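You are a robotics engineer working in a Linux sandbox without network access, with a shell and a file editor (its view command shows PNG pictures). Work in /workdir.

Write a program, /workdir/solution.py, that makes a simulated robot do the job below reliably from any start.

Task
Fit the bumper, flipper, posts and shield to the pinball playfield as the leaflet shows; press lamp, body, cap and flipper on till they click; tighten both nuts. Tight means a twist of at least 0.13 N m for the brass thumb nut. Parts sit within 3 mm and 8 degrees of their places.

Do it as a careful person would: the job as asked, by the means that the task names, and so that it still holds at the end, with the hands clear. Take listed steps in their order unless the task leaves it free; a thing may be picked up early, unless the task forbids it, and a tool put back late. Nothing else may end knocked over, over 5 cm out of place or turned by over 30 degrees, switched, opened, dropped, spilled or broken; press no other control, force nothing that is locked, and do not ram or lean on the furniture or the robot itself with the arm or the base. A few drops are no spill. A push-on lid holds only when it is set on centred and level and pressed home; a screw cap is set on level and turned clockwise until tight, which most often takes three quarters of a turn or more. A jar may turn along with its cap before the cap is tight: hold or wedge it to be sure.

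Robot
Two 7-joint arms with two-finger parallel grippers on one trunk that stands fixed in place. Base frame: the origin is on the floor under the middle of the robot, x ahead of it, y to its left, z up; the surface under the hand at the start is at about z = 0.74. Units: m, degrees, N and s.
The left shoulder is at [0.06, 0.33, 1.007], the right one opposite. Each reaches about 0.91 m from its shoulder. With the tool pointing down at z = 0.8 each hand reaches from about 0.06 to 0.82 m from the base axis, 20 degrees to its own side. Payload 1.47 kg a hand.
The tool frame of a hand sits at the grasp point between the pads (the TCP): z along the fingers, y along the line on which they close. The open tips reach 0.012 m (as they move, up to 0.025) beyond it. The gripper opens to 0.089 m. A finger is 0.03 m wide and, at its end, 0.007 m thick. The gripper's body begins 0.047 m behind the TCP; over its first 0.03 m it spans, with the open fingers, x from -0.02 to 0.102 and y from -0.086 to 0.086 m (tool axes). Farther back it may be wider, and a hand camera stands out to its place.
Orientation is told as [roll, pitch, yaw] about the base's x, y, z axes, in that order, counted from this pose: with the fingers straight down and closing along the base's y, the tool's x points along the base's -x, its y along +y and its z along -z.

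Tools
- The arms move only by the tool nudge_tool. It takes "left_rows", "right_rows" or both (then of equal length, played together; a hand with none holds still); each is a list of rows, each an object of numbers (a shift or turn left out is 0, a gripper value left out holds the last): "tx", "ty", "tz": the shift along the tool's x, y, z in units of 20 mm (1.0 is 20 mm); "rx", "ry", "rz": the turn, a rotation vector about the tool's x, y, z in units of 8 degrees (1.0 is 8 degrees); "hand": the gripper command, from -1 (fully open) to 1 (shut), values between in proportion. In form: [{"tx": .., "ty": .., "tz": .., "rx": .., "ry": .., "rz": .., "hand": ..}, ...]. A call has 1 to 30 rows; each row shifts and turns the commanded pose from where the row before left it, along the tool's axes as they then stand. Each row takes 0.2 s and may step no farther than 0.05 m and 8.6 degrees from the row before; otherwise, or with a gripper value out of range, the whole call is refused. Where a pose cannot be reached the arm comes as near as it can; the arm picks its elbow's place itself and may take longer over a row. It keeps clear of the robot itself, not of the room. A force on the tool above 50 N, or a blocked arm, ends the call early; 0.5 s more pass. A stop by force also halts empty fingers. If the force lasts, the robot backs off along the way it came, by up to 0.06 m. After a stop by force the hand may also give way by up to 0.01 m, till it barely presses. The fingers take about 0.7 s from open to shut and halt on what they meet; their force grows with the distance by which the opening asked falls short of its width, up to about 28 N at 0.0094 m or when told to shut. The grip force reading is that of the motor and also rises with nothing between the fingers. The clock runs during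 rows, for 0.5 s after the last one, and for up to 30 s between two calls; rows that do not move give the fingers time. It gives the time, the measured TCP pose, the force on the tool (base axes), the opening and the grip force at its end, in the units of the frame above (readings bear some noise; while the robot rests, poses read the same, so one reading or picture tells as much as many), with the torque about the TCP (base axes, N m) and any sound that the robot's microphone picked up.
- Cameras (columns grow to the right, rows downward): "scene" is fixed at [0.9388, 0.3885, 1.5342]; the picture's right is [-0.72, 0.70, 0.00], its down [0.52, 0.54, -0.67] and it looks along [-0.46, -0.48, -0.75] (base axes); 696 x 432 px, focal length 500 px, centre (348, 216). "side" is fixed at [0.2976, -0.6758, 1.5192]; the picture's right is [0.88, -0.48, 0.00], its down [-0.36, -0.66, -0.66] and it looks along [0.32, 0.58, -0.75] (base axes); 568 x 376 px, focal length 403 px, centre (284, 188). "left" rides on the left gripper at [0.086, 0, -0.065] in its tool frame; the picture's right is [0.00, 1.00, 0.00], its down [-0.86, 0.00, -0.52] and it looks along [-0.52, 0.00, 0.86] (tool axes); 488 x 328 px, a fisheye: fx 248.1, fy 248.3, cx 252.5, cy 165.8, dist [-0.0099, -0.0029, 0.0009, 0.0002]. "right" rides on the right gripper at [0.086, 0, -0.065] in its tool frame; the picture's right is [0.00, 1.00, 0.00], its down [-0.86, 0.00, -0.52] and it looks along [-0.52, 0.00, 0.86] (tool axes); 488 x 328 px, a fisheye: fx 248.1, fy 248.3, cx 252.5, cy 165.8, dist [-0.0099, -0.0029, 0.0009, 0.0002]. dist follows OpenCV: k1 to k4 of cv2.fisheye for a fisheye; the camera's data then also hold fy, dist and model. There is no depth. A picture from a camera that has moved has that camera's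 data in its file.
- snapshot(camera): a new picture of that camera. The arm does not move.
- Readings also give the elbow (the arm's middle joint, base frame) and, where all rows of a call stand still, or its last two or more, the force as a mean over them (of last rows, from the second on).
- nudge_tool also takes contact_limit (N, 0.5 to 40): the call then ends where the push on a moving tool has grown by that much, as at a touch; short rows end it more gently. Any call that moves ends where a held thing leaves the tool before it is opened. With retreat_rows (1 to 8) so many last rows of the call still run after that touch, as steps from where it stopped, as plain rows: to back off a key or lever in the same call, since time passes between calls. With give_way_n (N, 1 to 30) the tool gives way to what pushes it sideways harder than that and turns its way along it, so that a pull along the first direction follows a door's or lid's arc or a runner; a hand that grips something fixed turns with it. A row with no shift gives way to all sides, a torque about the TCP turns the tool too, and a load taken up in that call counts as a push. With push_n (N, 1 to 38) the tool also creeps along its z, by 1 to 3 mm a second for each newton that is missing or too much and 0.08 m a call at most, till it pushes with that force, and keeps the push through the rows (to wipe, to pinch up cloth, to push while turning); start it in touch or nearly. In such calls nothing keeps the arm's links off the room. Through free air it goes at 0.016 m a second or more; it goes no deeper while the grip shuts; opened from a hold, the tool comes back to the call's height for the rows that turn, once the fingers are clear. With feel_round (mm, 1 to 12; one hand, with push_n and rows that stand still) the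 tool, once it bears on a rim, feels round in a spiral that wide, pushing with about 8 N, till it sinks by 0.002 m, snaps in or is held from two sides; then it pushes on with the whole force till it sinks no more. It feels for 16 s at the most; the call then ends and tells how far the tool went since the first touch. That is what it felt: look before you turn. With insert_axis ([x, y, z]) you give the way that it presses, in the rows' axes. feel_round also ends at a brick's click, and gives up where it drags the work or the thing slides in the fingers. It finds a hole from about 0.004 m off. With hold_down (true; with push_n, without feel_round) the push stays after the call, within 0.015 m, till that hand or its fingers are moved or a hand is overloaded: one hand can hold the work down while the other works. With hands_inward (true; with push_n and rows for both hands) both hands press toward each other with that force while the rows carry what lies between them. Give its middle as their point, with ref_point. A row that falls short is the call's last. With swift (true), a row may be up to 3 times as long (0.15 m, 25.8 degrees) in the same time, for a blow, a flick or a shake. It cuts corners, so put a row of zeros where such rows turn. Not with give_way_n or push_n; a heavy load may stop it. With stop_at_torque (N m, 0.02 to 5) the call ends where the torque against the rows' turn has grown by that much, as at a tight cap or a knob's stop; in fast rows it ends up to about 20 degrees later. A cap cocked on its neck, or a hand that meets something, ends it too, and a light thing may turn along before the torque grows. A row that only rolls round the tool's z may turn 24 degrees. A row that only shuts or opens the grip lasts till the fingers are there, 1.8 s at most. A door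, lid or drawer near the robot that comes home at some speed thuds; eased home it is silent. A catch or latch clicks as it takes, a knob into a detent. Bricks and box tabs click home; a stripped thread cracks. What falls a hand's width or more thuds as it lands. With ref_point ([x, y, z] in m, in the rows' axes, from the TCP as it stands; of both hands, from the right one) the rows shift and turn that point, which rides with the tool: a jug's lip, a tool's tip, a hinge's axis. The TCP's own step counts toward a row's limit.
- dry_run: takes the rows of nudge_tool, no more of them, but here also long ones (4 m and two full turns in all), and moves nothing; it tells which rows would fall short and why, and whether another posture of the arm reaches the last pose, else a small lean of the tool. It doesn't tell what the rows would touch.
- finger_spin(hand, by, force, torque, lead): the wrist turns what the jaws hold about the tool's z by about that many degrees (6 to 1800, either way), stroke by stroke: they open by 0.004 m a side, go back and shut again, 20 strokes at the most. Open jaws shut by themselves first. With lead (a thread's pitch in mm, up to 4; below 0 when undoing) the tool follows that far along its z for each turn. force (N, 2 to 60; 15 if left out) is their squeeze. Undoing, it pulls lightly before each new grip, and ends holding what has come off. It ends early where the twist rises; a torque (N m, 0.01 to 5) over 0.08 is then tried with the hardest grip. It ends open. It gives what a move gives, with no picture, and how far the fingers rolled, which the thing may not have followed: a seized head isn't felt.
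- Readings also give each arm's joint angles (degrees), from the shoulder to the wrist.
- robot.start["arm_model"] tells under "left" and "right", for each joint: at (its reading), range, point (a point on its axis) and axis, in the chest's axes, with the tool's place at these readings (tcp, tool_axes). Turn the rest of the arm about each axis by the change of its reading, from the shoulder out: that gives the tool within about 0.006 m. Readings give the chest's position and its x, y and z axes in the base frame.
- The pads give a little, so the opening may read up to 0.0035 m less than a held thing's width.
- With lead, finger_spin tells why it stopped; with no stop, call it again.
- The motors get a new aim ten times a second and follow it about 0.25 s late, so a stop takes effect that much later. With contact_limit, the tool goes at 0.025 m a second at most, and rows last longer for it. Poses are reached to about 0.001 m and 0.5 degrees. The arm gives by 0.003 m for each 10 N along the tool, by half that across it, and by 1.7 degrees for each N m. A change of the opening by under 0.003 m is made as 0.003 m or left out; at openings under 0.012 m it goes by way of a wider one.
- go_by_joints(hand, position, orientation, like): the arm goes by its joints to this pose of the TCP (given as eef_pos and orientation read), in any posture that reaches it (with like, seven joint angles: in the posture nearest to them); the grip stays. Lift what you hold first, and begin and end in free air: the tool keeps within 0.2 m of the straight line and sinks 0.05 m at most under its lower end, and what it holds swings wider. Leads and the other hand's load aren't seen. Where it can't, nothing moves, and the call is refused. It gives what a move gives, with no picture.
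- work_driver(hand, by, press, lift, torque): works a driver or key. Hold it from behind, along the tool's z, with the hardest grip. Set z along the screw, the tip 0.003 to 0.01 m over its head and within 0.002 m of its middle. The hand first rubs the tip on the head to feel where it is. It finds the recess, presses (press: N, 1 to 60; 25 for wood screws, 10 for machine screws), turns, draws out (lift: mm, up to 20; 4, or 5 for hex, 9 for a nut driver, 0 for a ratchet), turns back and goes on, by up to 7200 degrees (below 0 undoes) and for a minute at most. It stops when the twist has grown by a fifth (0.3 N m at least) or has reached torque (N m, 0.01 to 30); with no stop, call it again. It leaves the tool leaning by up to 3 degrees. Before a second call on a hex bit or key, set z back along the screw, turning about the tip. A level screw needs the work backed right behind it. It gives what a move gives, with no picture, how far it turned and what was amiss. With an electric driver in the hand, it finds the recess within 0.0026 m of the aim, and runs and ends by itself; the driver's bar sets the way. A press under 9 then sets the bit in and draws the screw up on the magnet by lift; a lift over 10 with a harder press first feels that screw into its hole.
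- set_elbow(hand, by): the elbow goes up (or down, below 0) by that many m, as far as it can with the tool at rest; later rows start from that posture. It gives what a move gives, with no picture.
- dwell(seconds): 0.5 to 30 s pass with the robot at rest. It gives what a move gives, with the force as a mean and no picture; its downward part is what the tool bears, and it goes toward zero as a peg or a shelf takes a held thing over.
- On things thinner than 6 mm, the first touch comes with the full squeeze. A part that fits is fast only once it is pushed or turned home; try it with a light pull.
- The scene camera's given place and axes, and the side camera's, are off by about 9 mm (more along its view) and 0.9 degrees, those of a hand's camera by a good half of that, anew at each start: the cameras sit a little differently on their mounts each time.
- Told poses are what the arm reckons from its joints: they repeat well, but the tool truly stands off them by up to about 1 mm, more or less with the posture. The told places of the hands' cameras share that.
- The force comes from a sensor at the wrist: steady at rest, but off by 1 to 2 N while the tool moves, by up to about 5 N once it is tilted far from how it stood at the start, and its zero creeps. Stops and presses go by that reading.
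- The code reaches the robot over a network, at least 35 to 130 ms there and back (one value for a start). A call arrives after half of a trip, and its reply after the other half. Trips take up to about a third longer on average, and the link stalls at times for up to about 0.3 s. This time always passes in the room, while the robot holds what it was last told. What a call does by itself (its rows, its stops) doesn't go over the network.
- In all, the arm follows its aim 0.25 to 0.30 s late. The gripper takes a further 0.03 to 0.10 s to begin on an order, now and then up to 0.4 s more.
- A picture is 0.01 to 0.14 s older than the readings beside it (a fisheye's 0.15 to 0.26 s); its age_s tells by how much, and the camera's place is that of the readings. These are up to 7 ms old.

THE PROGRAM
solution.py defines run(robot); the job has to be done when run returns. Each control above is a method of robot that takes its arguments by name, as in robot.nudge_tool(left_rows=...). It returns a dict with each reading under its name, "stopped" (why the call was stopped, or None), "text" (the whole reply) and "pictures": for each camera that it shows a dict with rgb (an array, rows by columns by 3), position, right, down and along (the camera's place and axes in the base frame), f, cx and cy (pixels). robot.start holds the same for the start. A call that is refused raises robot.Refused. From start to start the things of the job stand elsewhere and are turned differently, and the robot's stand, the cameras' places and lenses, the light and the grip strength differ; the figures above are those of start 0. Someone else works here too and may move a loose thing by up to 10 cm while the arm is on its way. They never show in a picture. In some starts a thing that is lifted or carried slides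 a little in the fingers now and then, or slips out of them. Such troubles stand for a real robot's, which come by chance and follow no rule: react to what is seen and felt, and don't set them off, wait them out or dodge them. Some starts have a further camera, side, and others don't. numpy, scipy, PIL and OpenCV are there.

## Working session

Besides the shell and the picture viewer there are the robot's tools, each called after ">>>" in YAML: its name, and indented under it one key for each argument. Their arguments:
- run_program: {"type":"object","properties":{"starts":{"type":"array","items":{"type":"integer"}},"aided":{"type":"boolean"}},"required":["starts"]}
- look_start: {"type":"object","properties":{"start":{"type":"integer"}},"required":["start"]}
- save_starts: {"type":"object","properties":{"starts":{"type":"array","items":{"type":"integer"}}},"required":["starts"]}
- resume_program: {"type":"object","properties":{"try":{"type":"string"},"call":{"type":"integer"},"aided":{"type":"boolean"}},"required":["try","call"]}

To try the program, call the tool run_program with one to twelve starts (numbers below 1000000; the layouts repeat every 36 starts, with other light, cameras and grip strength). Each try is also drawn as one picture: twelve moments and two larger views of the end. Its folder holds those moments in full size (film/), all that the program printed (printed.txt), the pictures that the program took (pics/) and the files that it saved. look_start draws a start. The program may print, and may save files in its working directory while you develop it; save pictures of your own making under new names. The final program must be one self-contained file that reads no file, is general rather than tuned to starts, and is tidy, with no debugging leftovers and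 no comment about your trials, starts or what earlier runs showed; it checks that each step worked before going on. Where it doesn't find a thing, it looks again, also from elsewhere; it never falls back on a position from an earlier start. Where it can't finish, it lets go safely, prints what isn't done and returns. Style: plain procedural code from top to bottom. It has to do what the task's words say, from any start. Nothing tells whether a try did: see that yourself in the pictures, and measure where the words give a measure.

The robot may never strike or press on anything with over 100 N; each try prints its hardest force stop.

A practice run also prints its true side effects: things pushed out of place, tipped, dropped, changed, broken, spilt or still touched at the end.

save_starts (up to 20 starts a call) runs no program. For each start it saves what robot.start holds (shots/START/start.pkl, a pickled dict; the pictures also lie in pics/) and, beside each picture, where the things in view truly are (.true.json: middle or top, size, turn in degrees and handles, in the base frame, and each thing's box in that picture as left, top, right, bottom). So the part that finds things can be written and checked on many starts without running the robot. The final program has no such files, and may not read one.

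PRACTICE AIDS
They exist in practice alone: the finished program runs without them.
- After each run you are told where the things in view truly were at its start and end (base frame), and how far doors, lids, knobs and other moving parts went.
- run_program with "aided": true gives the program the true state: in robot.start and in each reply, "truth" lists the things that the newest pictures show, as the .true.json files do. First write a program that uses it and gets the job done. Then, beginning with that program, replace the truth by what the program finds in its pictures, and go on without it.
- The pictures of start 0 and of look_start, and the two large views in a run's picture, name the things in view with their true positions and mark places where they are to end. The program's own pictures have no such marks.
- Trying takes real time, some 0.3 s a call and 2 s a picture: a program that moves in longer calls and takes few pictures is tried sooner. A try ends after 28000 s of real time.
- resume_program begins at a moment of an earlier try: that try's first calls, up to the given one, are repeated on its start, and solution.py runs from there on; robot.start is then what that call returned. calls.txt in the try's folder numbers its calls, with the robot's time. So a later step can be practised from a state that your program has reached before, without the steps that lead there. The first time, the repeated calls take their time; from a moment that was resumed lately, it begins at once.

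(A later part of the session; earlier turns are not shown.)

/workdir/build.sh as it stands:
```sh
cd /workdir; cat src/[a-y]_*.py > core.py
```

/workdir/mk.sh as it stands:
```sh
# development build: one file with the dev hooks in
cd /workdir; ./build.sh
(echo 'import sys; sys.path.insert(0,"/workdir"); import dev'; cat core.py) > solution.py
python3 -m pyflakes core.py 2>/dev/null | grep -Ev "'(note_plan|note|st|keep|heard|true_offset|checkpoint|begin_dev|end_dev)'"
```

>>> run_program:
  starts: [83,105,104,95,98,76,78,110,115,121,128,137]

```text
start 83: the program ran to its end; ended at 1090 s after 712 calls; force stops 0; side effects: none; picture: runs/025_start83/film.png
truly, at the start (base frame, m): pinball playfield piece middle [0.612, 0.112, 0.775], turned 6.0 degrees; skirt spring middle [0.421, 0.124, 0.744], turned 56.0 degrees; yellow bumper skirt middle [0.423, 0.021, 0.748], turned 102.0 degrees; kicker ring middle [0.678, 0.379, 0.758], turned 37.0 degrees; green star post middle [0.758, -0.011, 0.752], turned 165.0 degrees; green star post middle [0.518, -0.057, 0.752], turned 120.0 degrees; green star post middle [0.924, -0.273, 0.752], turned 29.0 degrees; orange slingshot shield middle [0.668, -0.065, 0.759], turned -56.0 degrees; orange bumper lamp middle [0.76, 0.306, 0.746], turned -100.0 degrees; white bumper body middle [0.468, 0.366, 0.755], turned 160.0 degrees; red bumper cap middle [0.496, 0.279, 0.75], turned 89.0 degrees; flipper bat middle [0.443, -0.172, 0.751], turned -60.0 degrees; brass thumb nut middle [0.69, -0.242, 0.746], turned -70.0 degrees; brass thumb nut middle [0.804, -0.244, 0.746], turned -123.0 degrees; round oak rest middle [0.677, -0.067, 0.749], turned -56.0 degrees
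truly, at the end (base frame, m): pinball playfield piece middle [0.609, 0.109, 0.775], turned 5.0 degrees; skirt spring middle [0.536, 0.123, 0.778], turned 47.0 degrees; yellow bumper skirt middle [0.536, 0.123, 0.785], turned 105.0 degrees; kicker ring middle [0.537, 0.121, 0.782], turned 5.0 degrees; green star post middle [0.709, 0.136, 0.786], turned -175.0 degrees; green star post middle [0.662, 0.172, 0.786], turned 154.0 degrees; green star post middle [0.711, 0.18, 0.786], turned 20.0 degrees; orange slingshot shield middle [0.689, 0.156, 0.799], turned 5.0 degrees; white bumper body middle [0.536, 0.123, 0.811], turned 134.0 degrees; red bumper cap middle [0.536, 0.123, 0.83], turned 60.0 degrees; flipper bat middle [0.679, 0.069, 0.787], turned 5.0 degrees; brass thumb nut middle [0.712, 0.18, 0.807], turned -24.0 degrees; brass thumb nut middle [0.709, 0.136, 0.807], turned -140.0 degrees; red player middle [0.457, 0.67, 0.75], turned -88.0 degrees; cracked player middle [0.542, 0.553, 0.75], turned -88.0 degrees; red player middle [0.537, 0.673, 0.75], turned -88.0 degrees
All parts are fitted.

start 105: the program ran to its end; ended at 1868 s after 1008 calls; force stops 0; side effects: none; picture: runs/025_start105/film.png
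truly, at the start (base frame, m): pinball playfield piece middle [0.698, 0.113, 0.775], turned -79.0 degrees; skirt spring middle [0.803, 0.41, 0.744], turned -48.0 degrees; yellow bumper skirt middle [0.476, 0.385, 0.748], turned -150.0 degrees; kicker ring middle [0.544, 0.187, 0.753], turned 102.0 degrees; green star post middle [0.55, 0.123, 0.752], turned -11.0 degrees; green star post middle [0.547, -0.09, 0.752], turned 49.0 degrees; green star post middle [0.58, 0.047, 0.752], turned -15.0 degrees; orange slingshot shield middle [0.853, 0.026, 0.759], turned -80.0 degrees; orange bumper lamp middle [0.821, 0.25, 0.746], turned -107.0 degrees; white bumper body middle [0.516, 0.063, 0.755], turned -165.0 degrees; red bumper cap middle [0.556, 0.289, 0.75], turned -99.0 degrees; flipper bat middle [0.633, -0.104, 0.751], turned 53.0 degrees; brass thumb nut middle [0.699, -0.191, 0.746], turned 25.0 degrees; brass thumb nut middle [0.831, -0.179, 0.746], turned -125.0 degrees; drilled oak block middle [0.739, 0.392, 0.749], turned -79.0 degrees; cracked player middle [0.555, 0.602, 0.75], turned -79.0 degrees
truly, at the end (base frame, m): pinball playfield piece middle [0.673, 0.104, 0.775], turned -86.0 degrees; skirt spring middle [0.689, 0.176, 0.778], turned -89.0 degrees; yellow bumper skirt middle [0.689, 0.177, 0.785], turned 169.0 degrees; kicker ring middle [0.687, 0.176, 0.782], turned 94.0 degrees; green star post middle [0.742, -0.001, 0.786], turned 87.0 degrees; green star post middle [0.735, 0.049, 0.786], turned 68.0 degrees; green star post middle [0.698, 0.003, 0.786], turned -31.0 degrees; orange slingshot shield middle [0.719, 0.023, 0.799], turned -86.0 degrees; orange bumper lamp middle [0.688, 0.177, 0.812], turned -180.0 degrees; white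 bumper body middle [0.688, 0.177, 0.811], turned -159.0 degrees; red bumper cap middle [0.688, 0.177, 0.83], turned -125.0 degrees; flipper bat middle [0.631, 0.035, 0.787], turned -86.0 degrees; brass thumb nut middle [0.698, 0.003, 0.807], turned 12.0 degrees; brass thumb nut middle [0.742, 0.0, 0.807], turned -140.0 degrees; red player middle [0.453, 0.704, 0.75], turned -79.0 degrees; cracked player middle [0.555, 0.602, 0.75], turned -79.0 degrees
All parts are fitted.

start 104: the program ran to its end; ended at 3293 s after 1846 calls; force stops 0; side effects: none; picture: runs/025_start104/film.png
truly, at the start (base frame, m): pinball playfield piece middle [0.634, -0.01, 0.775], turned 173.0 degrees; skirt spring middle [0.59, 0.376, 0.744], turned 21.0 degrees; yellow bumper skirt middle [0.564, 0.307, 0.748], turned -41.0 degrees; kicker ring middle [0.752, 0.227, 0.759], turned -5.0 degrees; green star post middle [0.607, -0.279, 0.752], turned 73.0 degrees; green star post middle [0.821, -0.383, 0.752], turned -176.0 degrees; green star post middle [0.521, -0.305, 0.752], turned -134.0 degrees; orange slingshot shield middle [0.647, -0.172, 0.759], turned -124.0 degrees; orange bumper lamp middle [0.499, 0.218, 0.746], turned 94.0 degrees; white bumper body middle [0.922, 0.208, 0.755], turned -178.0 degrees; red bumper cap middle [0.581, 0.166, 0.75], turned -82.0 degrees; flipper bat middle [0.731, -0.265, 0.751], turned -86.0 degrees; brass thumb nut middle [0.576, -0.165, 0.746], turned 18.0 degrees; brass thumb nut middle [0.447, -0.172, 0.746], turned 161.0 degrees
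truly, at the end (base frame, m): pinball playfield piece middle [0.638, -0.005, 0.775], turned 169.0 degrees; skirt spring middle [0.705, -0.038, 0.778], turned 11.0 degrees; yellow bumper skirt middle [0.705, -0.037, 0.785], turned -36.0 degrees; kicker ring middle [0.704, -0.039, 0.782], turned -11.0 degrees; green star post middle [0.57, -0.051, 0.786], turned 75.0 degrees; green star post middle [0.52, -0.045, 0.786], turned -96.0 degrees; green star post middle [0.535, -0.003, 0.786], turned -100.0 degrees; orange slingshot shield middle [0.549, -0.028, 0.799], turned 169.0 degrees; orange bumper lamp middle [0.705, -0.038, 0.812], turned -100.0 degrees; white bumper body middle [0.705, -0.038, 0.811], turned 67.0 degrees; red bumper cap middle [0.705, -0.038, 0.83], turned 178.0 degrees; flipper bat middle [0.582, 0.053, 0.787], turned 170.0 degrees; brass thumb nut middle [0.534, -0.003, 0.807], turned 18.0 degrees; brass thumb nut middle [0.529, -0.043, 0.81], turned 163.0 degrees
Not done: nut

start 95: the program ran to its end; ended at 1089 s after 624 calls; force stops 0; side effects: none; picture: runs/025_start95/film.png
truly, at the start (base frame, m): pinball playfield piece middle [0.642, -0.139, 0.775], turned -98.0 degrees; skirt spring middle [0.65, 0.067, 0.744], turned 155.0 degrees; yellow bumper skirt middle [0.501, 0.239, 0.748], turned 43.0 degrees; kicker ring middle [0.825, 0.149, 0.753], turned -172.0 degrees; green star post middle [0.758, -0.165, 0.752], turned -7.0 degrees; green star post middle [0.488, -0.29, 0.752], turned 150.0 degrees; green star post middle [0.75, -0.41, 0.752], turned -20.0 degrees; orange slingshot shield middle [0.686, -0.365, 0.759], turned -120.0 degrees; orange bumper lamp middle [0.752, 0.274, 0.746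], turned 173.0 degrees; white bumper body middle [0.49, -0.161, 0.755], turned -166.0 degrees; red bumper cap middle [0.464, 0.034, 0.75], turned -12.0 degrees; flipper bat middle [0.562, -0.462, 0.751], turned -6.0 degrees; brass thumb nut middle [0.488, -0.428, 0.746], turned -132.0 degrees; brass thumb nut middle [0.578, -0.311, 0.746], turned -78.0 degrees; drilled oak block middle [0.731, 0.141, 0.749], turned -97.0 degrees; round oak rest middle [0.688, -0.373, 0.749], turned -120.0 degrees
truly, at the end (base frame, m): pinball playfield piece middle [0.64, -0.14, 0.775], turned -98.0 degrees; yellow bumper skirt middle [0.671, -0.072, 0.785], turned 19.0 degrees; kicker ring middle [0.672, -0.072, 0.782], turned 82.0 degrees; green star post middle [0.686, -0.256, 0.786], turned -30.0 degrees; green star post middle [0.689, -0.206, 0.786], turned 157.0 degrees; green star post middle [0.642, -0.244, 0.786], turned 92.0 degrees; orange slingshot shield middle [0.667, -0.228, 0.799], turned -99.0 degrees; orange bumper lamp middle [0.67, -0.072, 0.812], turned 135.0 degrees; white bumper body middle [0.67, -0.072, 0.811], turned -160.0 degrees; red bumper cap middle [0.67, -0.072, 0.83], turned -36.0 degrees; flipper bat middle [0.585, -0.198, 0.787], turned -99.0 degrees; brass thumb nut middle [0.643, -0.243, 0.807], turned -128.0 degrees; brass thumb nut middle [0.685, -0.256, 0.807], turned -178.0 degrees; red player middle [0.558, 0.528, 0.75], turned -97.0 degrees
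All parts are fitted.

start 98: the program ran to its end; ended at 1022 s after 625 calls; force stops 0; side effects: none; picture: runs/025_start98/film.png
truly, at the start (base frame, m): pinball playfield piece middle [0.678, -0.088, 0.775], turned -99.0 degrees; skirt spring middle [0.543, 0.043, 0.744], turned -122.0 degrees; yellow bumper skirt middle [0.631, 0.227, 0.748], turned 23.0 degrees; kicker ring middle [0.623, 0.12, 0.753], turned -179.0 degrees; green star post middle [0.483, -0.211, 0.752], turned -24.0 degrees; green star post middle [0.543, -0.123, 0.752], turned 159.0 degrees; green star post middle [0.736, -0.39, 0.752], turned -96.0 degrees; orange slingshot shield middle [0.721, -0.291, 0.759], turned -100.0 degrees; orange bumper lamp middle [0.831, 0.036, 0.746], turned -35.0 degrees; white bumper body middle [0.727, 0.139, 0.755], turned -126.0 degrees; red bumper cap middle [0.754, 0.223, 0.75], turned 103.0 degrees; flipper bat middle [0.617, -0.281, 0.751], turned -165.0 degrees; brass thumb nut middle [0.48, -0.405, 0.746], turned -174.0 degrees; brass thumb nut middle [0.528, -0.192, 0.746], turned -46.0 degrees; round oak rest middle [0.726, -0.298, 0.749], turned -100.0 degrees
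truly, at the end (base frame, m): pinball playfield piece middle [0.675, -0.089, 0.775], turned -100.0 degrees; skirt spring middle [0.707, -0.021, 0.778], turned -147.0 degrees; yellow bumper skirt middle [0.707, -0.021, 0.785], turned 12.0 degrees; kicker ring middle [0.708, -0.022, 0.782], turned 80.0 degrees; green star post middle [0.717, -0.206, 0.786], turned -35.0 degrees; green star post middle [0.723, -0.156, 0.786], turned 179.0 degrees; green star post middle [0.676, -0.192, 0.786], turned -91.0 degrees; orange slingshot shield middle [0.701, -0.178, 0.799], turned -100.0 degrees; orange bumper lamp middle [0.707, -0.021, 0.812], turned 164.0 degrees; white bumper body middle [0.707, -0.021, 0.811], turned -91.0 degrees; red bumper cap middle [0.707, -0.021, 0.83], turned 63.0 degrees; flipper bat middle [0.618, -0.145, 0.787], turned -100.0 degrees; brass thumb nut middle [0.717, -0.206, 0.807], turned 171.0 degrees; brass thumb nut middle [0.675, -0.192, 0.807], turned -60.0 degrees
All parts are fitted.

start 76: the program ran to its end; ended at 1093 s after 677 calls; force stops 0; side effects: none; picture: runs/025_start76/film.png
truly, at the start (base frame, m): pinball playfield piece middle [0.539, 0.176, 0.775], turned 101.0 degrees; skirt spring middle [0.425, 0.137, 0.744], turned 110.0 degrees; yellow bumper skirt middle [0.446, 0.373, 0.748], turned -177.0 degrees; kicker ring middle [0.685, 0.439, 0.753], turned 115.0 degrees; green star post middle [0.755, 0.095, 0.752], turned 0.0 degrees; green star post middle [0.693, 0.045, 0.752], turned 58.0 degrees; green star post middle [0.602, -0.109, 0.752], turned -47.0 degrees; orange slingshot shield middle [0.783, -0.031, 0.759], turned -82.0 degrees; orange bumper lamp middle [0.778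, 0.4, 0.746], turned -36.0 degrees; white bumper body middle [0.697, 0.166, 0.755], turned 153.0 degrees; red bumper cap middle [0.615, 0.528, 0.75], turned 65.0 degrees; flipper bat middle [0.669, -0.032, 0.751], turned -139.0 degrees; brass thumb nut middle [0.436, -0.03, 0.746], turned 127.0 degrees; brass thumb nut middle [0.477, -0.136, 0.746], turned -12.0 degrees; drilled oak block middle [0.676, 0.372, 0.749], turned -58.0 degrees
truly, at the end (base frame, m): pinball playfield piece middle [0.54, 0.179, 0.775], turned 99.0 degrees; skirt spring middle [0.532, 0.105, 0.778], turned 134.0 degrees; yellow bumper skirt middle [0.533, 0.104, 0.785], turned 132.0 degrees; kicker ring middle [0.53, 0.105, 0.782], turned 99.0 degrees; green star post middle [0.462, 0.275, 0.786], turned 55.0 degrees; green star post middle [0.505, 0.277, 0.786], turned 83.0 degrees; green star post middle [0.474, 0.228, 0.786], turned -7.0 degrees; orange slingshot shield middle [0.487, 0.255, 0.799], turned 99.0 degrees; white bumper body middle [0.532, 0.105, 0.811], turned 147.0 degrees; red bumper cap middle [0.532, 0.105, 0.83], turned 0.0 degrees; flipper bat middle [0.575, 0.252, 0.787], turned 100.0 degrees; brass thumb nut middle [0.461, 0.276, 0.807], turned 147.0 degrees; brass thumb nut middle [0.506, 0.277, 0.807], turned 10.0 degrees; cracked player middle [0.476, 0.663, 0.75], turned -81.0 degrees; red player middle [0.379, 0.769, 0.75], turned -81.0 degrees; red player middle [0.458, 0.781, 0.75], turned -81.0 degrees
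All parts are fitted.

start 78: the program ran to its end; ended at 979 s after 618 calls; force stops 0; side effects: none; picture: runs/025_start78/film.png
truly, at the start (base frame, m): pinball playfield piece middle [0.621, -0.053, 0.775], turned -84.0 degrees; skirt spring middle [0.461, 0.023, 0.744], turned 88.0 degrees; yellow bumper skirt middle [0.461, 0.153, 0.748], turned -90.0 degrees; kicker ring middle [0.643, 0.185, 0.753], turned -98.0 degrees; green star post middle [0.49, -0.014, 0.752], turned 92.0 degrees; green star post middle [0.477, -0.281, 0.752], turned 93.0 degrees; green star post middle [0.817, -0.204, 0.752], turned 61.0 degrees; orange slingshot shield middle [0.764, -0.28, 0.759], turned -115.0 degrees; orange bumper lamp middle [0.767, 0.073, 0.746], turned -139.0 degrees; white bumper body middle [0.538, 0.186, 0.755], turned 159.0 degrees; red bumper cap middle [0.584, 0.287, 0.75], turned 114.0 degrees; flipper bat middle [0.555, -0.266, 0.751], turned -37.0 degrees; brass thumb nut middle [0.642, -0.285, 0.746], turned 156.0 degrees; brass thumb nut middle [0.805, -0.373, 0.746], turned -19.0 degrees; drilled oak block middle [0.746, 0.233, 0.749], turned -89.0 degrees
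truly, at the end (base frame, m): pinball playfield piece middle [0.618, -0.056, 0.775], turned -86.0 degrees; skirt spring middle [0.633, 0.018, 0.778], turned 106.0 degrees; yellow bumper skirt middle [0.633, 0.018, 0.785], turned -101.0 degrees; kicker ring middle [0.631, 0.018, 0.782], turned 94.0 degrees; green star post middle [0.643, -0.156, 0.786], turned 126.0 degrees; green star post middle [0.68, -0.109, 0.786], turned 112.0 degrees; green star post middle [0.688, -0.159, 0.786], turned 80.0 degrees; orange slingshot shield middle [0.664, -0.136, 0.799], turned -86.0 degrees; orange bumper lamp middle [0.633, 0.017, 0.812], turned 30.0 degrees; white bumper body middle [0.633, 0.017, 0.811], turned 148.0 degrees; red bumper cap middle [0.633, 0.017, 0.83], turned 90.0 degrees; flipper bat middle [0.577, -0.125, 0.787], turned -86.0 degrees; brass thumb nut middle [0.643, -0.156, 0.807], turned 159.0 degrees; brass thumb nut middle [0.688, -0.159, 0.807], turned -34.0 degrees; red player middle [0.518, 0.59, 0.75], turned -89.0 degrees
All parts are fitted.

start 110: the program ran to its end; ended at 1024 s after 671 calls; force stops 0; side effects: none; picture: runs/025_start110/film.png
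truly, at the start (base frame, m): pinball playfield piece middle [0.666, -0.028, 0.775], turned -90.0 degrees; skirt spring middle [0.566, 0.237, 0.744], turned -98.0 degrees; yellow bumper skirt middle [0.49, 0.14, 0.748], turned 148.0 degrees; kicker ring middle [0.651, 0.369, 0.753], turned -156.0 degrees; green star post middle [0.493, 0.001, 0.752], turned -126.0 degrees; green star post middle [0.826, -0.21, 0.752], turned -134.0 degrees; green star post middle [0.585, -0.352, 0.752], turned 96.0 degrees; orange slingshot shield middle [0.756, -0.269, 0.759], turned -69.0 degrees; orange bumper lamp middle [0.538, 0.316, 0.746], turned -89.0 degrees; white bumper body middle [0.499, -0.121, 0.755], turned -9.0 degrees; red bumper cap middle [0.586, 0.153, 0.75], turned -173.0 degrees; flipper bat middle [0.644, -0.229, 0.751], turned -145.0 degrees; brass thumb nut middle [0.549, -0.235, 0.746], turned 95.0 degrees; brass thumb nut middle [0.717, -0.355, 0.746], turned 104.0 degrees; drilled oak block middle [0.722, 0.227, 0.749], turned -85.0 degrees; cracked player middle [0.564, 0.457, 0.75], turned -85.0 degrees
truly, at the end (base frame, m): pinball playfield piece middle [0.658, -0.027, 0.775], turned -91.0 degrees; yellow bumper skirt middle [0.68, 0.045, 0.785], turned 147.0 degrees; kicker ring middle [0.678, 0.045, 0.782], turned 89.0 degrees; green star post middle [0.716, -0.086, 0.786], turned -127.0 degrees; green star post middle [0.718, -0.136, 0.786], turned -135.0 degrees; green star post middle [0.674, -0.129, 0.786], turned 109.0 degrees; orange slingshot shield middle [0.697, -0.11, 0.799], turned -91.0 degrees; white bumper body middle [0.679, 0.045, 0.811], turned -1.0 degrees; red bumper cap middle [0.679, 0.045, 0.83], turned -161.0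 degrees; flipper bat middle [0.611, -0.092, 0.787], turned -91.0 degrees; brass thumb nut middle [0.718, -0.136, 0.807], turned 66.0 degrees; brass thumb nut middle [0.674, -0.129, 0.807], turned 100.0 degrees; red player middle [0.474, 0.57, 0.75], turned -85.0 degrees; red player middle [0.554, 0.577, 0.75], turned -85.0 degrees
All parts are fitted.

start 115: the program ran to its end; ended at 930 s after 611 calls; force stops 0; side effects: none; picture: runs/025_start115/film.png
truly, at the start (base frame, m): pinball playfield piece middle [0.672, -0.077, 0.775], turned -93.0 degrees; skirt spring middle [0.588, 0.121, 0.744], turned 80.0 degrees; yellow bumper skirt middle [0.703, 0.3, 0.748], turned 134.0 degrees; kicker ring middle [0.669, 0.148, 0.753], turned -57.0 degrees; green star post middle [0.532, 0.017, 0.752], turned -109.0 degrees; green star post middle [0.781, -0.07, 0.752], turned -88.0 degrees; green star post middle [0.666, -0.342, 0.752], turned -149.0 degrees; orange slingshot shield middle [0.74, -0.293, 0.759], turned -95.0 degrees; orange bumper lamp middle [0.675, 0.228, 0.746], turned 78.0 degrees; white bumper body middle [0.558, 0.208, 0.755], turned -77.0 degrees; red bumper cap middle [0.81, -0.01, 0.75], turned 173.0 degrees; flipper bat middle [0.517, -0.067, 0.751], turned 35.0 degrees; brass thumb nut middle [0.813, -0.324, 0.746], turned -86.0 degrees; brass thumb nut middle [0.602, -0.3, 0.746], turned 128.0 degrees
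truly, at the end (base frame, m): pinball playfield piece middle [0.67, -0.077, 0.775], turned -94.0 degrees; skirt spring middle [0.694, -0.007, 0.778], turned 61.0 degrees; yellow bumper skirt middle [0.694, -0.007, 0.785], turned 100.0 degrees; kicker ring middle [0.694, -0.006, 0.782], turned 86.0 degrees; green star post middle [0.724, -0.139, 0.786], turned -127.0 degrees; green star post middle [0.724, -0.189, 0.786], turned -62.0 degrees; green star post middle [0.681, -0.18, 0.786], turned -138.0 degrees; orange slingshot shield middle [0.704, -0.163, 0.799], turned -94.0 degrees; orange bumper lamp middle [0.694, -0.007, 0.812], turned 85.0 degrees; white bumper body middle [0.694, -0.007, 0.811], turned -97.0 degrees; red bumper cap middle [0.694, -0.007, 0.83], turned -160.0 degrees; flipper bat middle [0.618, -0.14, 0.787], turned -91.0 degrees; brass thumb nut middle [0.724, -0.189, 0.807], turned -78.0 degrees; brass thumb nut middle [0.681, -0.18, 0.807], turned 121.0 degrees
All parts are fitted.

start 121: the program ran to its end; ended at 673 s after 332 calls; force stops 0; side effects: none; picture: runs/025_start121/film.png
truly, at the start (base frame, m): pinball playfield piece middle [0.675, -0.056, 0.775], turned -96.0 degrees; skirt spring middle [0.515, 0.204, 0.744], turned 136.0 degrees; yellow bumper skirt middle [0.528, -0.016, 0.748], turned -40.0 degrees; kicker ring middle [0.566, 0.169, 0.753], turned -99.0 degrees; green star post middle [0.732, -0.434, 0.752], turned -36.0 degrees; green star post middle [0.635, -0.381, 0.752], turned -41.0 degrees; green star post middle [0.543, -0.102, 0.752], turned 170.0 degrees; orange slingshot shield middle [0.601, -0.251, 0.759], turned -98.0 degrees; orange bumper lamp middle [0.818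, -0.071, 0.746], turned 117.0 degrees; white bumper body middle [0.675, 0.235, 0.755], turned 129.0 degrees; red bumper cap middle [0.745, 0.322, 0.75], turned -108.0 degrees; flipper bat middle [0.475, -0.22, 0.751], turned -43.0 degrees; brass thumb nut middle [0.831, -0.38, 0.746], turned 173.0 degrees; brass thumb nut middle [0.658, -0.301, 0.746], turned 96.0 degrees; round oak rest middle [0.606, -0.258, 0.749], turned -98.0 degrees
truly, at the end (base frame, m): pinball playfield piece middle [0.651, -0.079, 0.775], turned -99.0 degrees; skirt spring middle [0.682, -0.011, 0.778], turned 6.0 degrees; yellow bumper skirt middle [0.528, -0.016, 0.748], turned -40.0 degrees; kicker ring middle [0.566, 0.169, 0.753], turned -99.0 degrees; green star post middle [0.732, -0.434, 0.752], turned -36.0 degrees; green star post middle [0.635, -0.381, 0.752], turned -41.0 degrees; green star post middle [0.543, -0.102, 0.752], turned 170.0 degrees; orange slingshot shield middle [0.601, -0.251, 0.759], turned -98.0 degrees; orange bumper lamp middle [0.818, -0.071, 0.746], turned 117.0 degrees; white bumper body middle [0.675, 0.235, 0.755], turned 129.0 degrees; red bumper cap middle [0.745, 0.322, 0.75], turned -108.0 degrees; flipper bat middle [0.475, -0.22, 0.751], turned -43.0 degrees; brass thumb nut middle [0.831, -0.38, 0.746], turned 173.0 degrees; brass thumb nut middle [0.658, -0.301, 0.746], turned 96.0 degrees
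Not done: spring, skirt, ring, lamp, body, cap, flipper, post, post, post, shield, nut, nut

start 128: the program ran to its end; ended at 1061 s after 657 calls; force stops 0; side effects: none; picture: runs/025_start128/film.png
truly, at the start (base frame, m): pinball playfield piece middle [0.638, -0.018, 0.775], turned -88.0 degrees; skirt spring middle [0.867, 0.249, 0.744], turned 110.0 degrees; yellow bumper skirt middle [0.465, 0.198, 0.748], turned -53.0 degrees; kicker ring middle [0.7, 0.401, 0.753], turned -96.0 degrees; green star post middle [0.503, -0.229, 0.752], turned -103.0 degrees; green star post middle [0.486, -0.356, 0.752], turned -161.0 degrees; green star post middle [0.801, -0.117, 0.752], turned -94.0 degrees; orange slingshot shield middle [0.687, -0.253, 0.759], turned -102.0 degrees; orange bumper lamp middle [0.57, 0.201, 0.746], turned -13.0 degrees; white bumper body middle [0.483, -0.044, 0.755], turned -35.0 degrees; red bumper cap middle [0.592, 0.313, 0.75], turned -138.0 degrees; flipper bat middle [0.598, -0.239, 0.751], turned -88.0 degrees; brass thumb nut middle [0.723, -0.365, 0.746], turned 166.0 degrees; brass thumb nut middle [0.907, -0.343, 0.746], turned 4.0 degrees; round oak rest middle [0.692, -0.261, 0.749], turned -102.0 degrees; drilled oak block middle [0.722, 0.251, 0.749], turned -88.0 degrees
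truly, at the end (base frame, m): pinball playfield piece middle [0.637, -0.019, 0.775], turned -88.0 degrees; skirt spring middle [0.654, 0.054, 0.778], turned 7.0 degrees; yellow bumper skirt middle [0.655, 0.054, 0.785], turned -66.0 degrees; kicker ring middle [0.656, 0.054, 0.782], turned 92.0 degrees; green star post middle [0.696, -0.075, 0.786], turned -102.0 degrees; green star post middle [0.658, -0.12, 0.786], turned -145.0 degrees; green star post middle [0.702, -0.125, 0.786], turned -77.0 degrees; orange slingshot shield middle [0.679, -0.101, 0.799], turned -89.0 degrees; orange bumper lamp middle [0.655, 0.054, 0.812], turned 61.0 degrees; white bumper body middle [0.655, 0.054, 0.811], turned -19.0 degrees; red bumper cap middle [0.655, 0.054, 0.83], turned -167.0 degrees; flipper bat middle [0.592, -0.086, 0.787], turned -88.0 degrees; brass thumb nut middle [0.658, -0.12, 0.807], turned -169.0 degrees; brass thumb nut middle [0.702, -0.125, 0.807], turned -58.0 degrees; red player middle [0.488, 0.604, 0.75], turned -88.0 degrees
All parts are fitted.

start 137: the program ran to its end; ended at 962 s after 599 calls; force stops 0; side effects: none; picture: runs/025_start137/film.png
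truly, at the start (base frame, m): pinball playfield piece middle [0.571, 0.191, 0.775], turned -80.0 degrees; skirt spring middle [0.352, 0.375, 0.744], turned -180.0 degrees; yellow bumper skirt middle [0.332, 0.516, 0.748], turned 11.0 degrees; kicker ring middle [0.56, 0.576, 0.753], turned -70.0 degrees; green star post middle [0.849, -0.03, 0.752], turned 19.0 degrees; green star post middle [0.466, 0.02, 0.752], turned 36.0 degrees; green star post middle [0.722, -0.119, 0.752], turned -178.0 degrees; orange slingshot shield middle [0.676, -0.05, 0.759], turned -49.0 degrees; orange bumper lamp middle [0.414, 0.417, 0.746], turned -95.0 degrees; white bumper body middle [0.417, 0.356, 0.755], turned -173.0 degrees; red bumper cap middle [0.404, 0.568, 0.75], turned 69.0 degrees; flipper bat middle [0.426, 0.165, 0.751], turned 122.0 degrees; brass thumb nut middle [0.774, 0.075, 0.746], turned -43.0 degrees; brass thumb nut middle [0.556, -0.02, 0.746], turned -25.0 degrees; round oak rest middle [0.685, -0.05, 0.749], turned -49.0 degrees; drilled oak block middle [0.624, 0.471, 0.749], turned -79.0 degrees
truly, at the end (base frame, m): pinball playfield piece middle [0.57, 0.191, 0.775], turned -80.0 degrees; skirt spring middle [0.576, 0.265, 0.778], turned 160.0 degrees; yellow bumper skirt middle [0.577, 0.265, 0.785], turned -24.0 degrees; kicker ring middle [0.575, 0.265, 0.782], turned -80.0 degrees; green star post middle [0.651, 0.095, 0.786], turned 75.0 degrees; green star post middle [0.638, 0.145, 0.786], turned 62.0 degrees; green star post middle [0.606, 0.094, 0.786], turned -153.0 degrees; orange slingshot shield middle [0.624, 0.117, 0.799], turned -80.0 degrees; orange bumper lamp middle [0.577, 0.266, 0.812], turned 85.0 degrees; white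 bumper body middle [0.577, 0.266, 0.811], turned -178.0 degrees; red bumper cap middle [0.577, 0.266, 0.83], turned 17.0 degrees; flipper bat middle [0.536, 0.118, 0.787], turned -79.0 degrees; brass thumb nut middle [0.65, 0.096, 0.807], turned -52.0 degrees; brass thumb nut middle [0.606, 0.094, 0.807], turned -31.0 degrees; cracked player middle [0.44, 0.683, 0.75], turned -79.0 degrees; red player middle [0.339, 0.785, 0.75], turned -79.0 degrees
All parts are fitted.
```

```bash
cd /workdir && ls runs/025_start121 runs/025_start121/pics | head -80; sed -n 60,140p runs/025_start121/calls.txt | cut -c1-200
```

```text
runs/025_start121:
calls.txt
film
film.png
pics
printed.txt
solution.py

runs/025_start121/pics:
000_left.json
000_left.png
000_right.json
000_right.png
000_scene.json
000_scene.png
000_side.json
000_side.png
009_left.json
009_left.png
012_left.json
012_left.png
016_left.json
016_left.png
019_left.json
019_left.png
023_left.json
023_left.png
026_left.json
026_left.png
030_left.json
030_left.png
033_left.json
033_left.png
037_left.json
037_left.png
040_left.json
040_left.png
050_right.json
050_right.png
054_right.json
054_right.png
057_right.json
057_right.png
061_right.json
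061_right.png
064_right.json
064_right.png
068_right.json
068_right.png
072_right.json
072_right.png
075_right.json
075_right.png
079_right.json
079_right.png
084_right.json
084_right.png
089_right.json
089_right.png
094_right.json
094_right.png
103_left.json
103_left.png
112_left.json
112_left.png
125_left.json
125_left.png
131_left.json
131_left.png
137_left.json
137_left.png
140_left.json
140_left.png
147_right.json
147_right.png
152_right.json
152_right.png
155_right.json
155_right.png
163_left.json
60 80.8 s snapshot
61 83.1 s go_by_joints
62 84.2 s dwell
63 84.3 s snapshot
64 86.1 s go_by_joints
65 87.2 s dwell
66 87.3 s snapshot
67 89.0 s go_by_joints
68 90.6 s go_by_joints
69 91.7 s dwell
70 92.0 s snapshot
71 124.0 s go_by_joints
72 126.9 s go_by_joints
73 128.0 s dwell
74 128.1 s snapshot
75 130.8 s go_by_joints
76 134.4 s go_by_joints
77 135.5 s dwell
78 135.5 s snapshot
79 143.7 s nudge_tool
80 145.5 s go_by_joints
81 148.1 s go_by_joints
82 151.1 s go_by_joints
83 153.7 s nudge_tool
84 154.8 s dwell
85 154.9 s snapshot
86 156.0 s nudge_tool
87 158.2 s nudge_tool
88 159.5 s nudge_tool
89 161.7 s nudge_tool
90 164.9 s go_by_joints
91 166.4 s nudge_tool
92 167.5 s dwell
93 167.6 s snapshot
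94 168.7 s nudge_tool
95 169.5 s nudge_tool
96 173.6 s nudge_tool
97 174.9 s nudge_tool
98 176.1 s nudge_tool
99 177.2 s nudge_tool
100 178.0 s nudge_tool
101 178.8 s nudge_tool
102 179.9 s nudge_tool
103 181.1 s nudge_tool
104 182.2 s dwell
105 182.3 s snapshot
106 183.9 s nudge_tool
107 185.0 s go_by_joints
108 186.3 s nudge_tool
109 187.3 s dwell
110 187.4 s snapshot
111 190.1 s go_by_joints
112 192.6 s go_by_joints
113 195.0 s go_by_joints
114 196.1 s dwell
115 196.2 s snapshot
116 197.3 s go_by_joints
117 198.4 s dwell
118 198.5 s snapshot
119 201.0 s go_by_joints
120 203.2 s go_by_joints
121 205.9 s go_by_joints
122 208.7 s go_by_joints
123 209.8 s dwell
124 209.8 s snapshot
125 218.1 s go_by_joints
126 220.6 s go_by_joints
127 221.7 s dwell
128 221.8 s snapshot
129 224.7 s go_by_joints
130 225.8 s dwell
131 225.9 s snapshot
132 229.5 s nudge_tool
133 232.1 s go_by_joints
134 233.8 s go_by_joints
135 235.6 s go_by_joints
136 238.1 s go_by_joints
137 239.2 s dwell
138 239.3 s snapshot
139 242.0 s go_by_joints
140 243.1 s dwell
```

View /workdir/runs/025_start121/film.png

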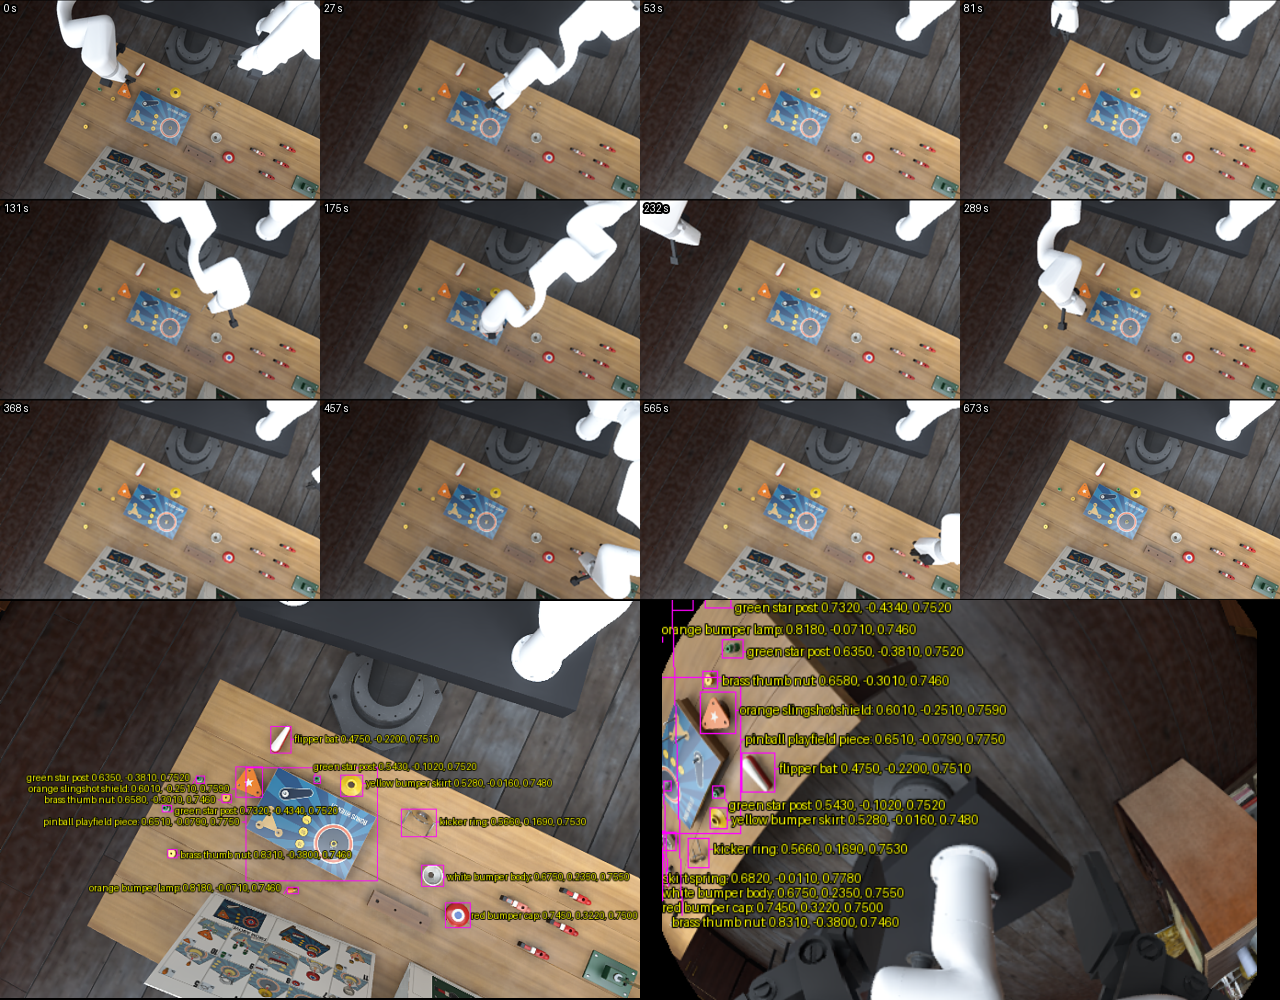

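```bash
cd /workdir && ls runs/025_start121/pics/*.png | xargs -n1 basename | tr '\n' ' '; grep -c snapshot runs/025_start121/calls.txt; grep -n snapshot runs/025_start121/calls.txt | head -40 | cut -d: -f2 | cut -d' ' -f1 | tr '\n' ' '; cat mont.py; cat runs/025_start121/pics/125_left.json
```

```text
000_left.png 000_right.png 000_scene.png 000_side.png 009_left.png 012_left.png 016_left.png 019_left.png 023_left.png 026_left.png 030_left.png 033_left.png 037_left.png 040_left.png 050_right.png 054_right.png 057_right.png 061_right.png 064_right.png 068_right.png 072_right.png 075_right.png 079_right.png 084_right.png 089_right.png 094_right.png 103_left.png 112_left.png 125_left.png 131_left.png 137_left.png 140_left.png 147_right.png 152_right.png 155_right.png 163_left.png 166_left.png 170_left.png 173_left.png 182_right.png 185_right.png 188_right.png 192_right.png 198_right.png 201_right.png 208_left.png 212_left.png 222_right.png 230_right.png 235_left.png 241_left.png 246_left.png 252_left.png 258_left.png 263_left.png 269_left.png 274_left.png 280_left.png 285_left.png 291_left.png 296_left.png 301_left.png 307_left.png 312_left.png 318_left.png 323_left.png 329_left.png 334_left.png 339_left.png 345_left.png 350_left.png 355_left.png 361_left.png 366_left.png 371_left.png 71
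7 10 13 16 19 22 25 28 31 34 42 45 48 51 54 57 60 63 66 70 74 78 85 93 105 110 115 118 124 128 131 138 141 144 147 155 158 161 165 169 import sys, cv2, numpy as np
def mont(files, cols, scale=1.0, out='v/m.png'):
    ims=[cv2.imread(f) if isinstance(f,str) else f for f in files]
    ims=[cv2.resize(i,None,fx=scale,fy=scale,interpolation=cv2.INTER_AREA if scale<1 else cv2.INTER_CUBIC) for i in ims]
    h=max(i.shape[0] for i in ims); w=max(i.shape[1] for i in ims)
    rows=(len(ims)+cols-1)//cols
    M=np.zeros((rows*h,cols*w,3),np.uint8)
    for k,i in enumerate(ims):
        M[k//cols*h:k//cols*h+i.shape[0],k%cols*w:k%cols*w+i.shape[1]]=i
    cv2.imwrite(out,M)
if __name__=='__main__':
    mont(sys.argv[4:],int(sys.argv[1]),float(sys.argv[2]),sys.argv[3])
{"position": [0.6208, -0.0222, 0.8997], "right": [-0.3973, 0.9177, -0.0022], "down": [0.6898, 0.3002, 0.6588], "along": [0.6052, 0.2603, -0.7524], "f": 248.1, "cx": 252.5, "cy": 165.8, "fy": 248.3, "dist": [-0.0099, -0.0029, 0.0009, 0.0002], "model": "fisheye", "age_s": 0.198}
```

```bash
cd /workdir && d=runs/025_start121/pics; python3 mont.py 3 1.0 v/m.png $d/103_left.png $d/112_left.png $d/125_left.png $d/131_left.png $d/137_left.png $d/140_left.png; sh mk.sh; head -1 solution.py
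```

```text
import sys; sys.path.insert(0,"/workdir"); import dev
```

View /workdir/v/m.png

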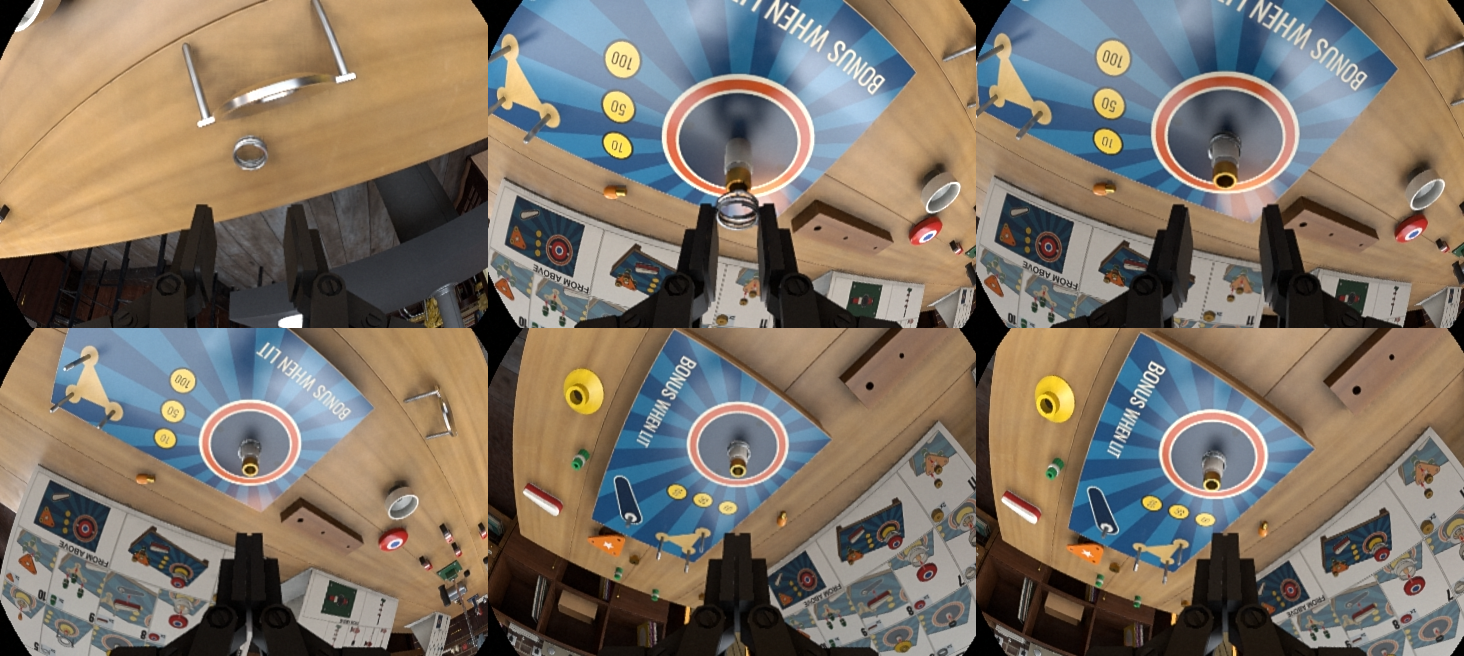

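```bash
cd /workdir && cat > t61.py <<'EOF'
import glob,re,collections,numpy as np
S=collections.defaultdict(list)
for f in sorted(glob.glob('runs/02[1-9]_*/log.txt')+glob.glob('runs/03*/log.txt')):
    cur=None
    for l in open(f):
        if not l.startswith(' '): cur=l.split()[0]
        w=l.split()
        if w and w[0] in('seated','inhand','resight'): S[w[0],cur].append((float(w[1]),f.split('/')[1]))
for k in sorted(S):
    v=sorted(S[k]); print(k,len(v),'med',v[len(v)//2][0],' '.join(f"{a}:{b.replace('_start','/')[1:]}" for a,b in v[:7]))
EOF
python3 t61.py
```

```text
('inhand', 'body') 37 med 0.72 0.63:24/44 0.64:23/24 0.66:21/25 0.67:22/27 0.67:22/31 0.68:24/81 0.69:21/16
('inhand', 'cap') 38 med 0.83 0.77:24/44 0.78:23/21 0.79:21/16 0.79:21/25 0.79:23/2 0.8:24/53 0.81:22/28
('inhand', 'flipper') 41 med 0.7 0.56:21/16 0.59:21/25 0.61:21/25 0.62:21/25 0.62:23/33 0.63:24/39 0.64:21/25
('inhand', 'lamp') 39 med 0.39 0.24:22/29 0.27:23/21 0.31:22/27 0.31:23/1 0.32:22/15 0.34:22/34 0.35:23/5
('inhand', 'nut') 81 med 0.53 0.36:22/26 0.42:23/21 0.42:23/24 0.43:23/7 0.43:24/72 0.45:21/16 0.45:22/33
('inhand', 'post') 116 med 0.45 0.26:21/16 0.3:21/16 0.31:22/31 0.32:21/16 0.35:23/20 0.35:23/21 0.35:23/21
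('inhand', 'ring') 74 med 0.66 0.43:22/29 0.45:23/24 0.47:22/27 0.47:23/18 0.49:23/24 0.51:23/21 0.51:24/44
('inhand', 'shield') 72 med 0.73 0.6:21/25 0.64:22/32 0.65:22/23 0.65:23/20 0.66:21/25 0.66:23/5 0.66:24/72
('inhand', 'skirt') 37 med 0.58 0.51:23/5 0.53:23/21 0.54:21/16 0.54:22/29 0.55:22/27 0.55:24/49 0.56:24/50
('inhand', 'spring') 38 med 0.51 0.43:22/29 0.44:24/72 0.45:24/48 0.45:24/50 0.46:23/21 0.47:22/32 0.47:22/34
('resight', 'TUMBLE') 33 med 0.71 0.36:23/2 0.49:23/6 0.56:23/1 0.56:23/6 0.57:23/4 0.57:23/5 0.58:23/2
('resight', 'body') 42 med 0.84 0.55:23/7 0.73:23/21 0.78:23/4 0.8:22/32 0.81:21/16 0.81:22/26 0.81:23/5
('resight', 'cap') 42 med 0.89 0.51:23/4 0.57:23/2 0.67:23/6 0.85:24/72 0.86:23/21 0.87:21/16 0.87:23/6
('resight', 'flipper') 53 med 0.84 0.37:23/6 0.38:23/6 0.39:23/6 0.41:23/6 0.43:23/6 0.55:23/1 0.55:23/5
('resight', 'lamp') 57 med 0.65 0.3:24/39 0.36:24/44 0.43:22/26 0.49:23/5 0.53:22/15 0.53:23/20 0.53:23/6
('resight', 'nut') 116 med 0.75 0.12:23/33 0.32:23/2 0.43:23/6 0.46:23/2 0.49:23/19 0.5:23/6 0.55:22/33
('resight', 'post') 129 med 0.73 0.01:22/15 0.01:23/7 0.02:21/16 0.47:21/16 0.58:23/21 0.59:22/27 0.62:23/2
('resight', 'ring') 55 med 0.6 0.06:23/6 0.06:23/6 0.07:23/6 0.09:23/6 0.11:23/6 0.14:23/6 0.16:23/6
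('resight', 'shield') 42 med 0.79 0.61:23/4 0.72:23/24 0.73:24/53 0.74:23/33 0.74:24/39 0.75:22/23 0.75:23/20
('resight', 'skirt') 50 med 0.85 0.02:23/18 0.03:23/4 0.79:23/18 0.8:23/5 0.81:22/26 0.81:23/6 0.81:23/7
('resight', 'spring') 41 med 0.69 0.01:24/81 0.6:22/34 0.6:23/20 0.61:24/50 0.63:22/30 0.63:23/21 0.63:24/72
('seated', 'body') 37 med 0.85 0.68:23/18 0.79:22/27 0.79:23/21 0.8:21/25 0.8:24/72 0.82:24/44 0.83:22/23
('seated', 'cap') 38 med 0.85 0.8:22/29 0.81:23/21 0.82:22/23 0.83:22/15 0.83:22/28 0.83:24/46 0.83:24/48
('seated', 'flipper') 38 med 0.84 0.73:21/16 0.74:24/50 0.76:23/4 0.78:24/81 0.81:22/23 0.81:23/19 0.81:23/33
('seated', 'lamp') 38 med 0.28 0.16:22/26 0.16:23/5 0.18:23/7 0.2:23/21 0.21:24/49 0.22:22/31 0.23:21/16
('seated', 'nut') 75 med 0.63 0.47:24/44 0.47:24/72 0.48:22/31 0.49:22/27 0.5:24/48 0.51:22/15 0.51:22/35
('seated', 'post') 114 med 0.62 0.49:24/47 0.53:23/21 0.54:24/47 0.56:21/16 0.56:24/46 0.56:24/72 0.57:21/16
('seated', 'ring') 37 med 0.65 0.31:22/29 0.37:22/31 0.41:23/18 0.43:23/24 0.43:24/72 0.47:24/44 0.51:22/27
('seated', 'shield') 36 med 0.79 0.46:23/4 0.68:24/53 0.73:24/72 0.75:24/50 0.76:22/23 0.76:24/44 0.77:23/2
('seated', 'skirt') 37 med 0.83 0.76:23/18 0.78:23/5 0.79:22/23 0.79:22/27 0.79:23/6 0.8:24/58 0.81:21/25
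('seated', 'spring') 38 med 0.54 0.38:24/44 0.39:24/49 0.42:24/39 0.42:24/46 0.44:23/20 0.45:22/28 0.47:22/31
```

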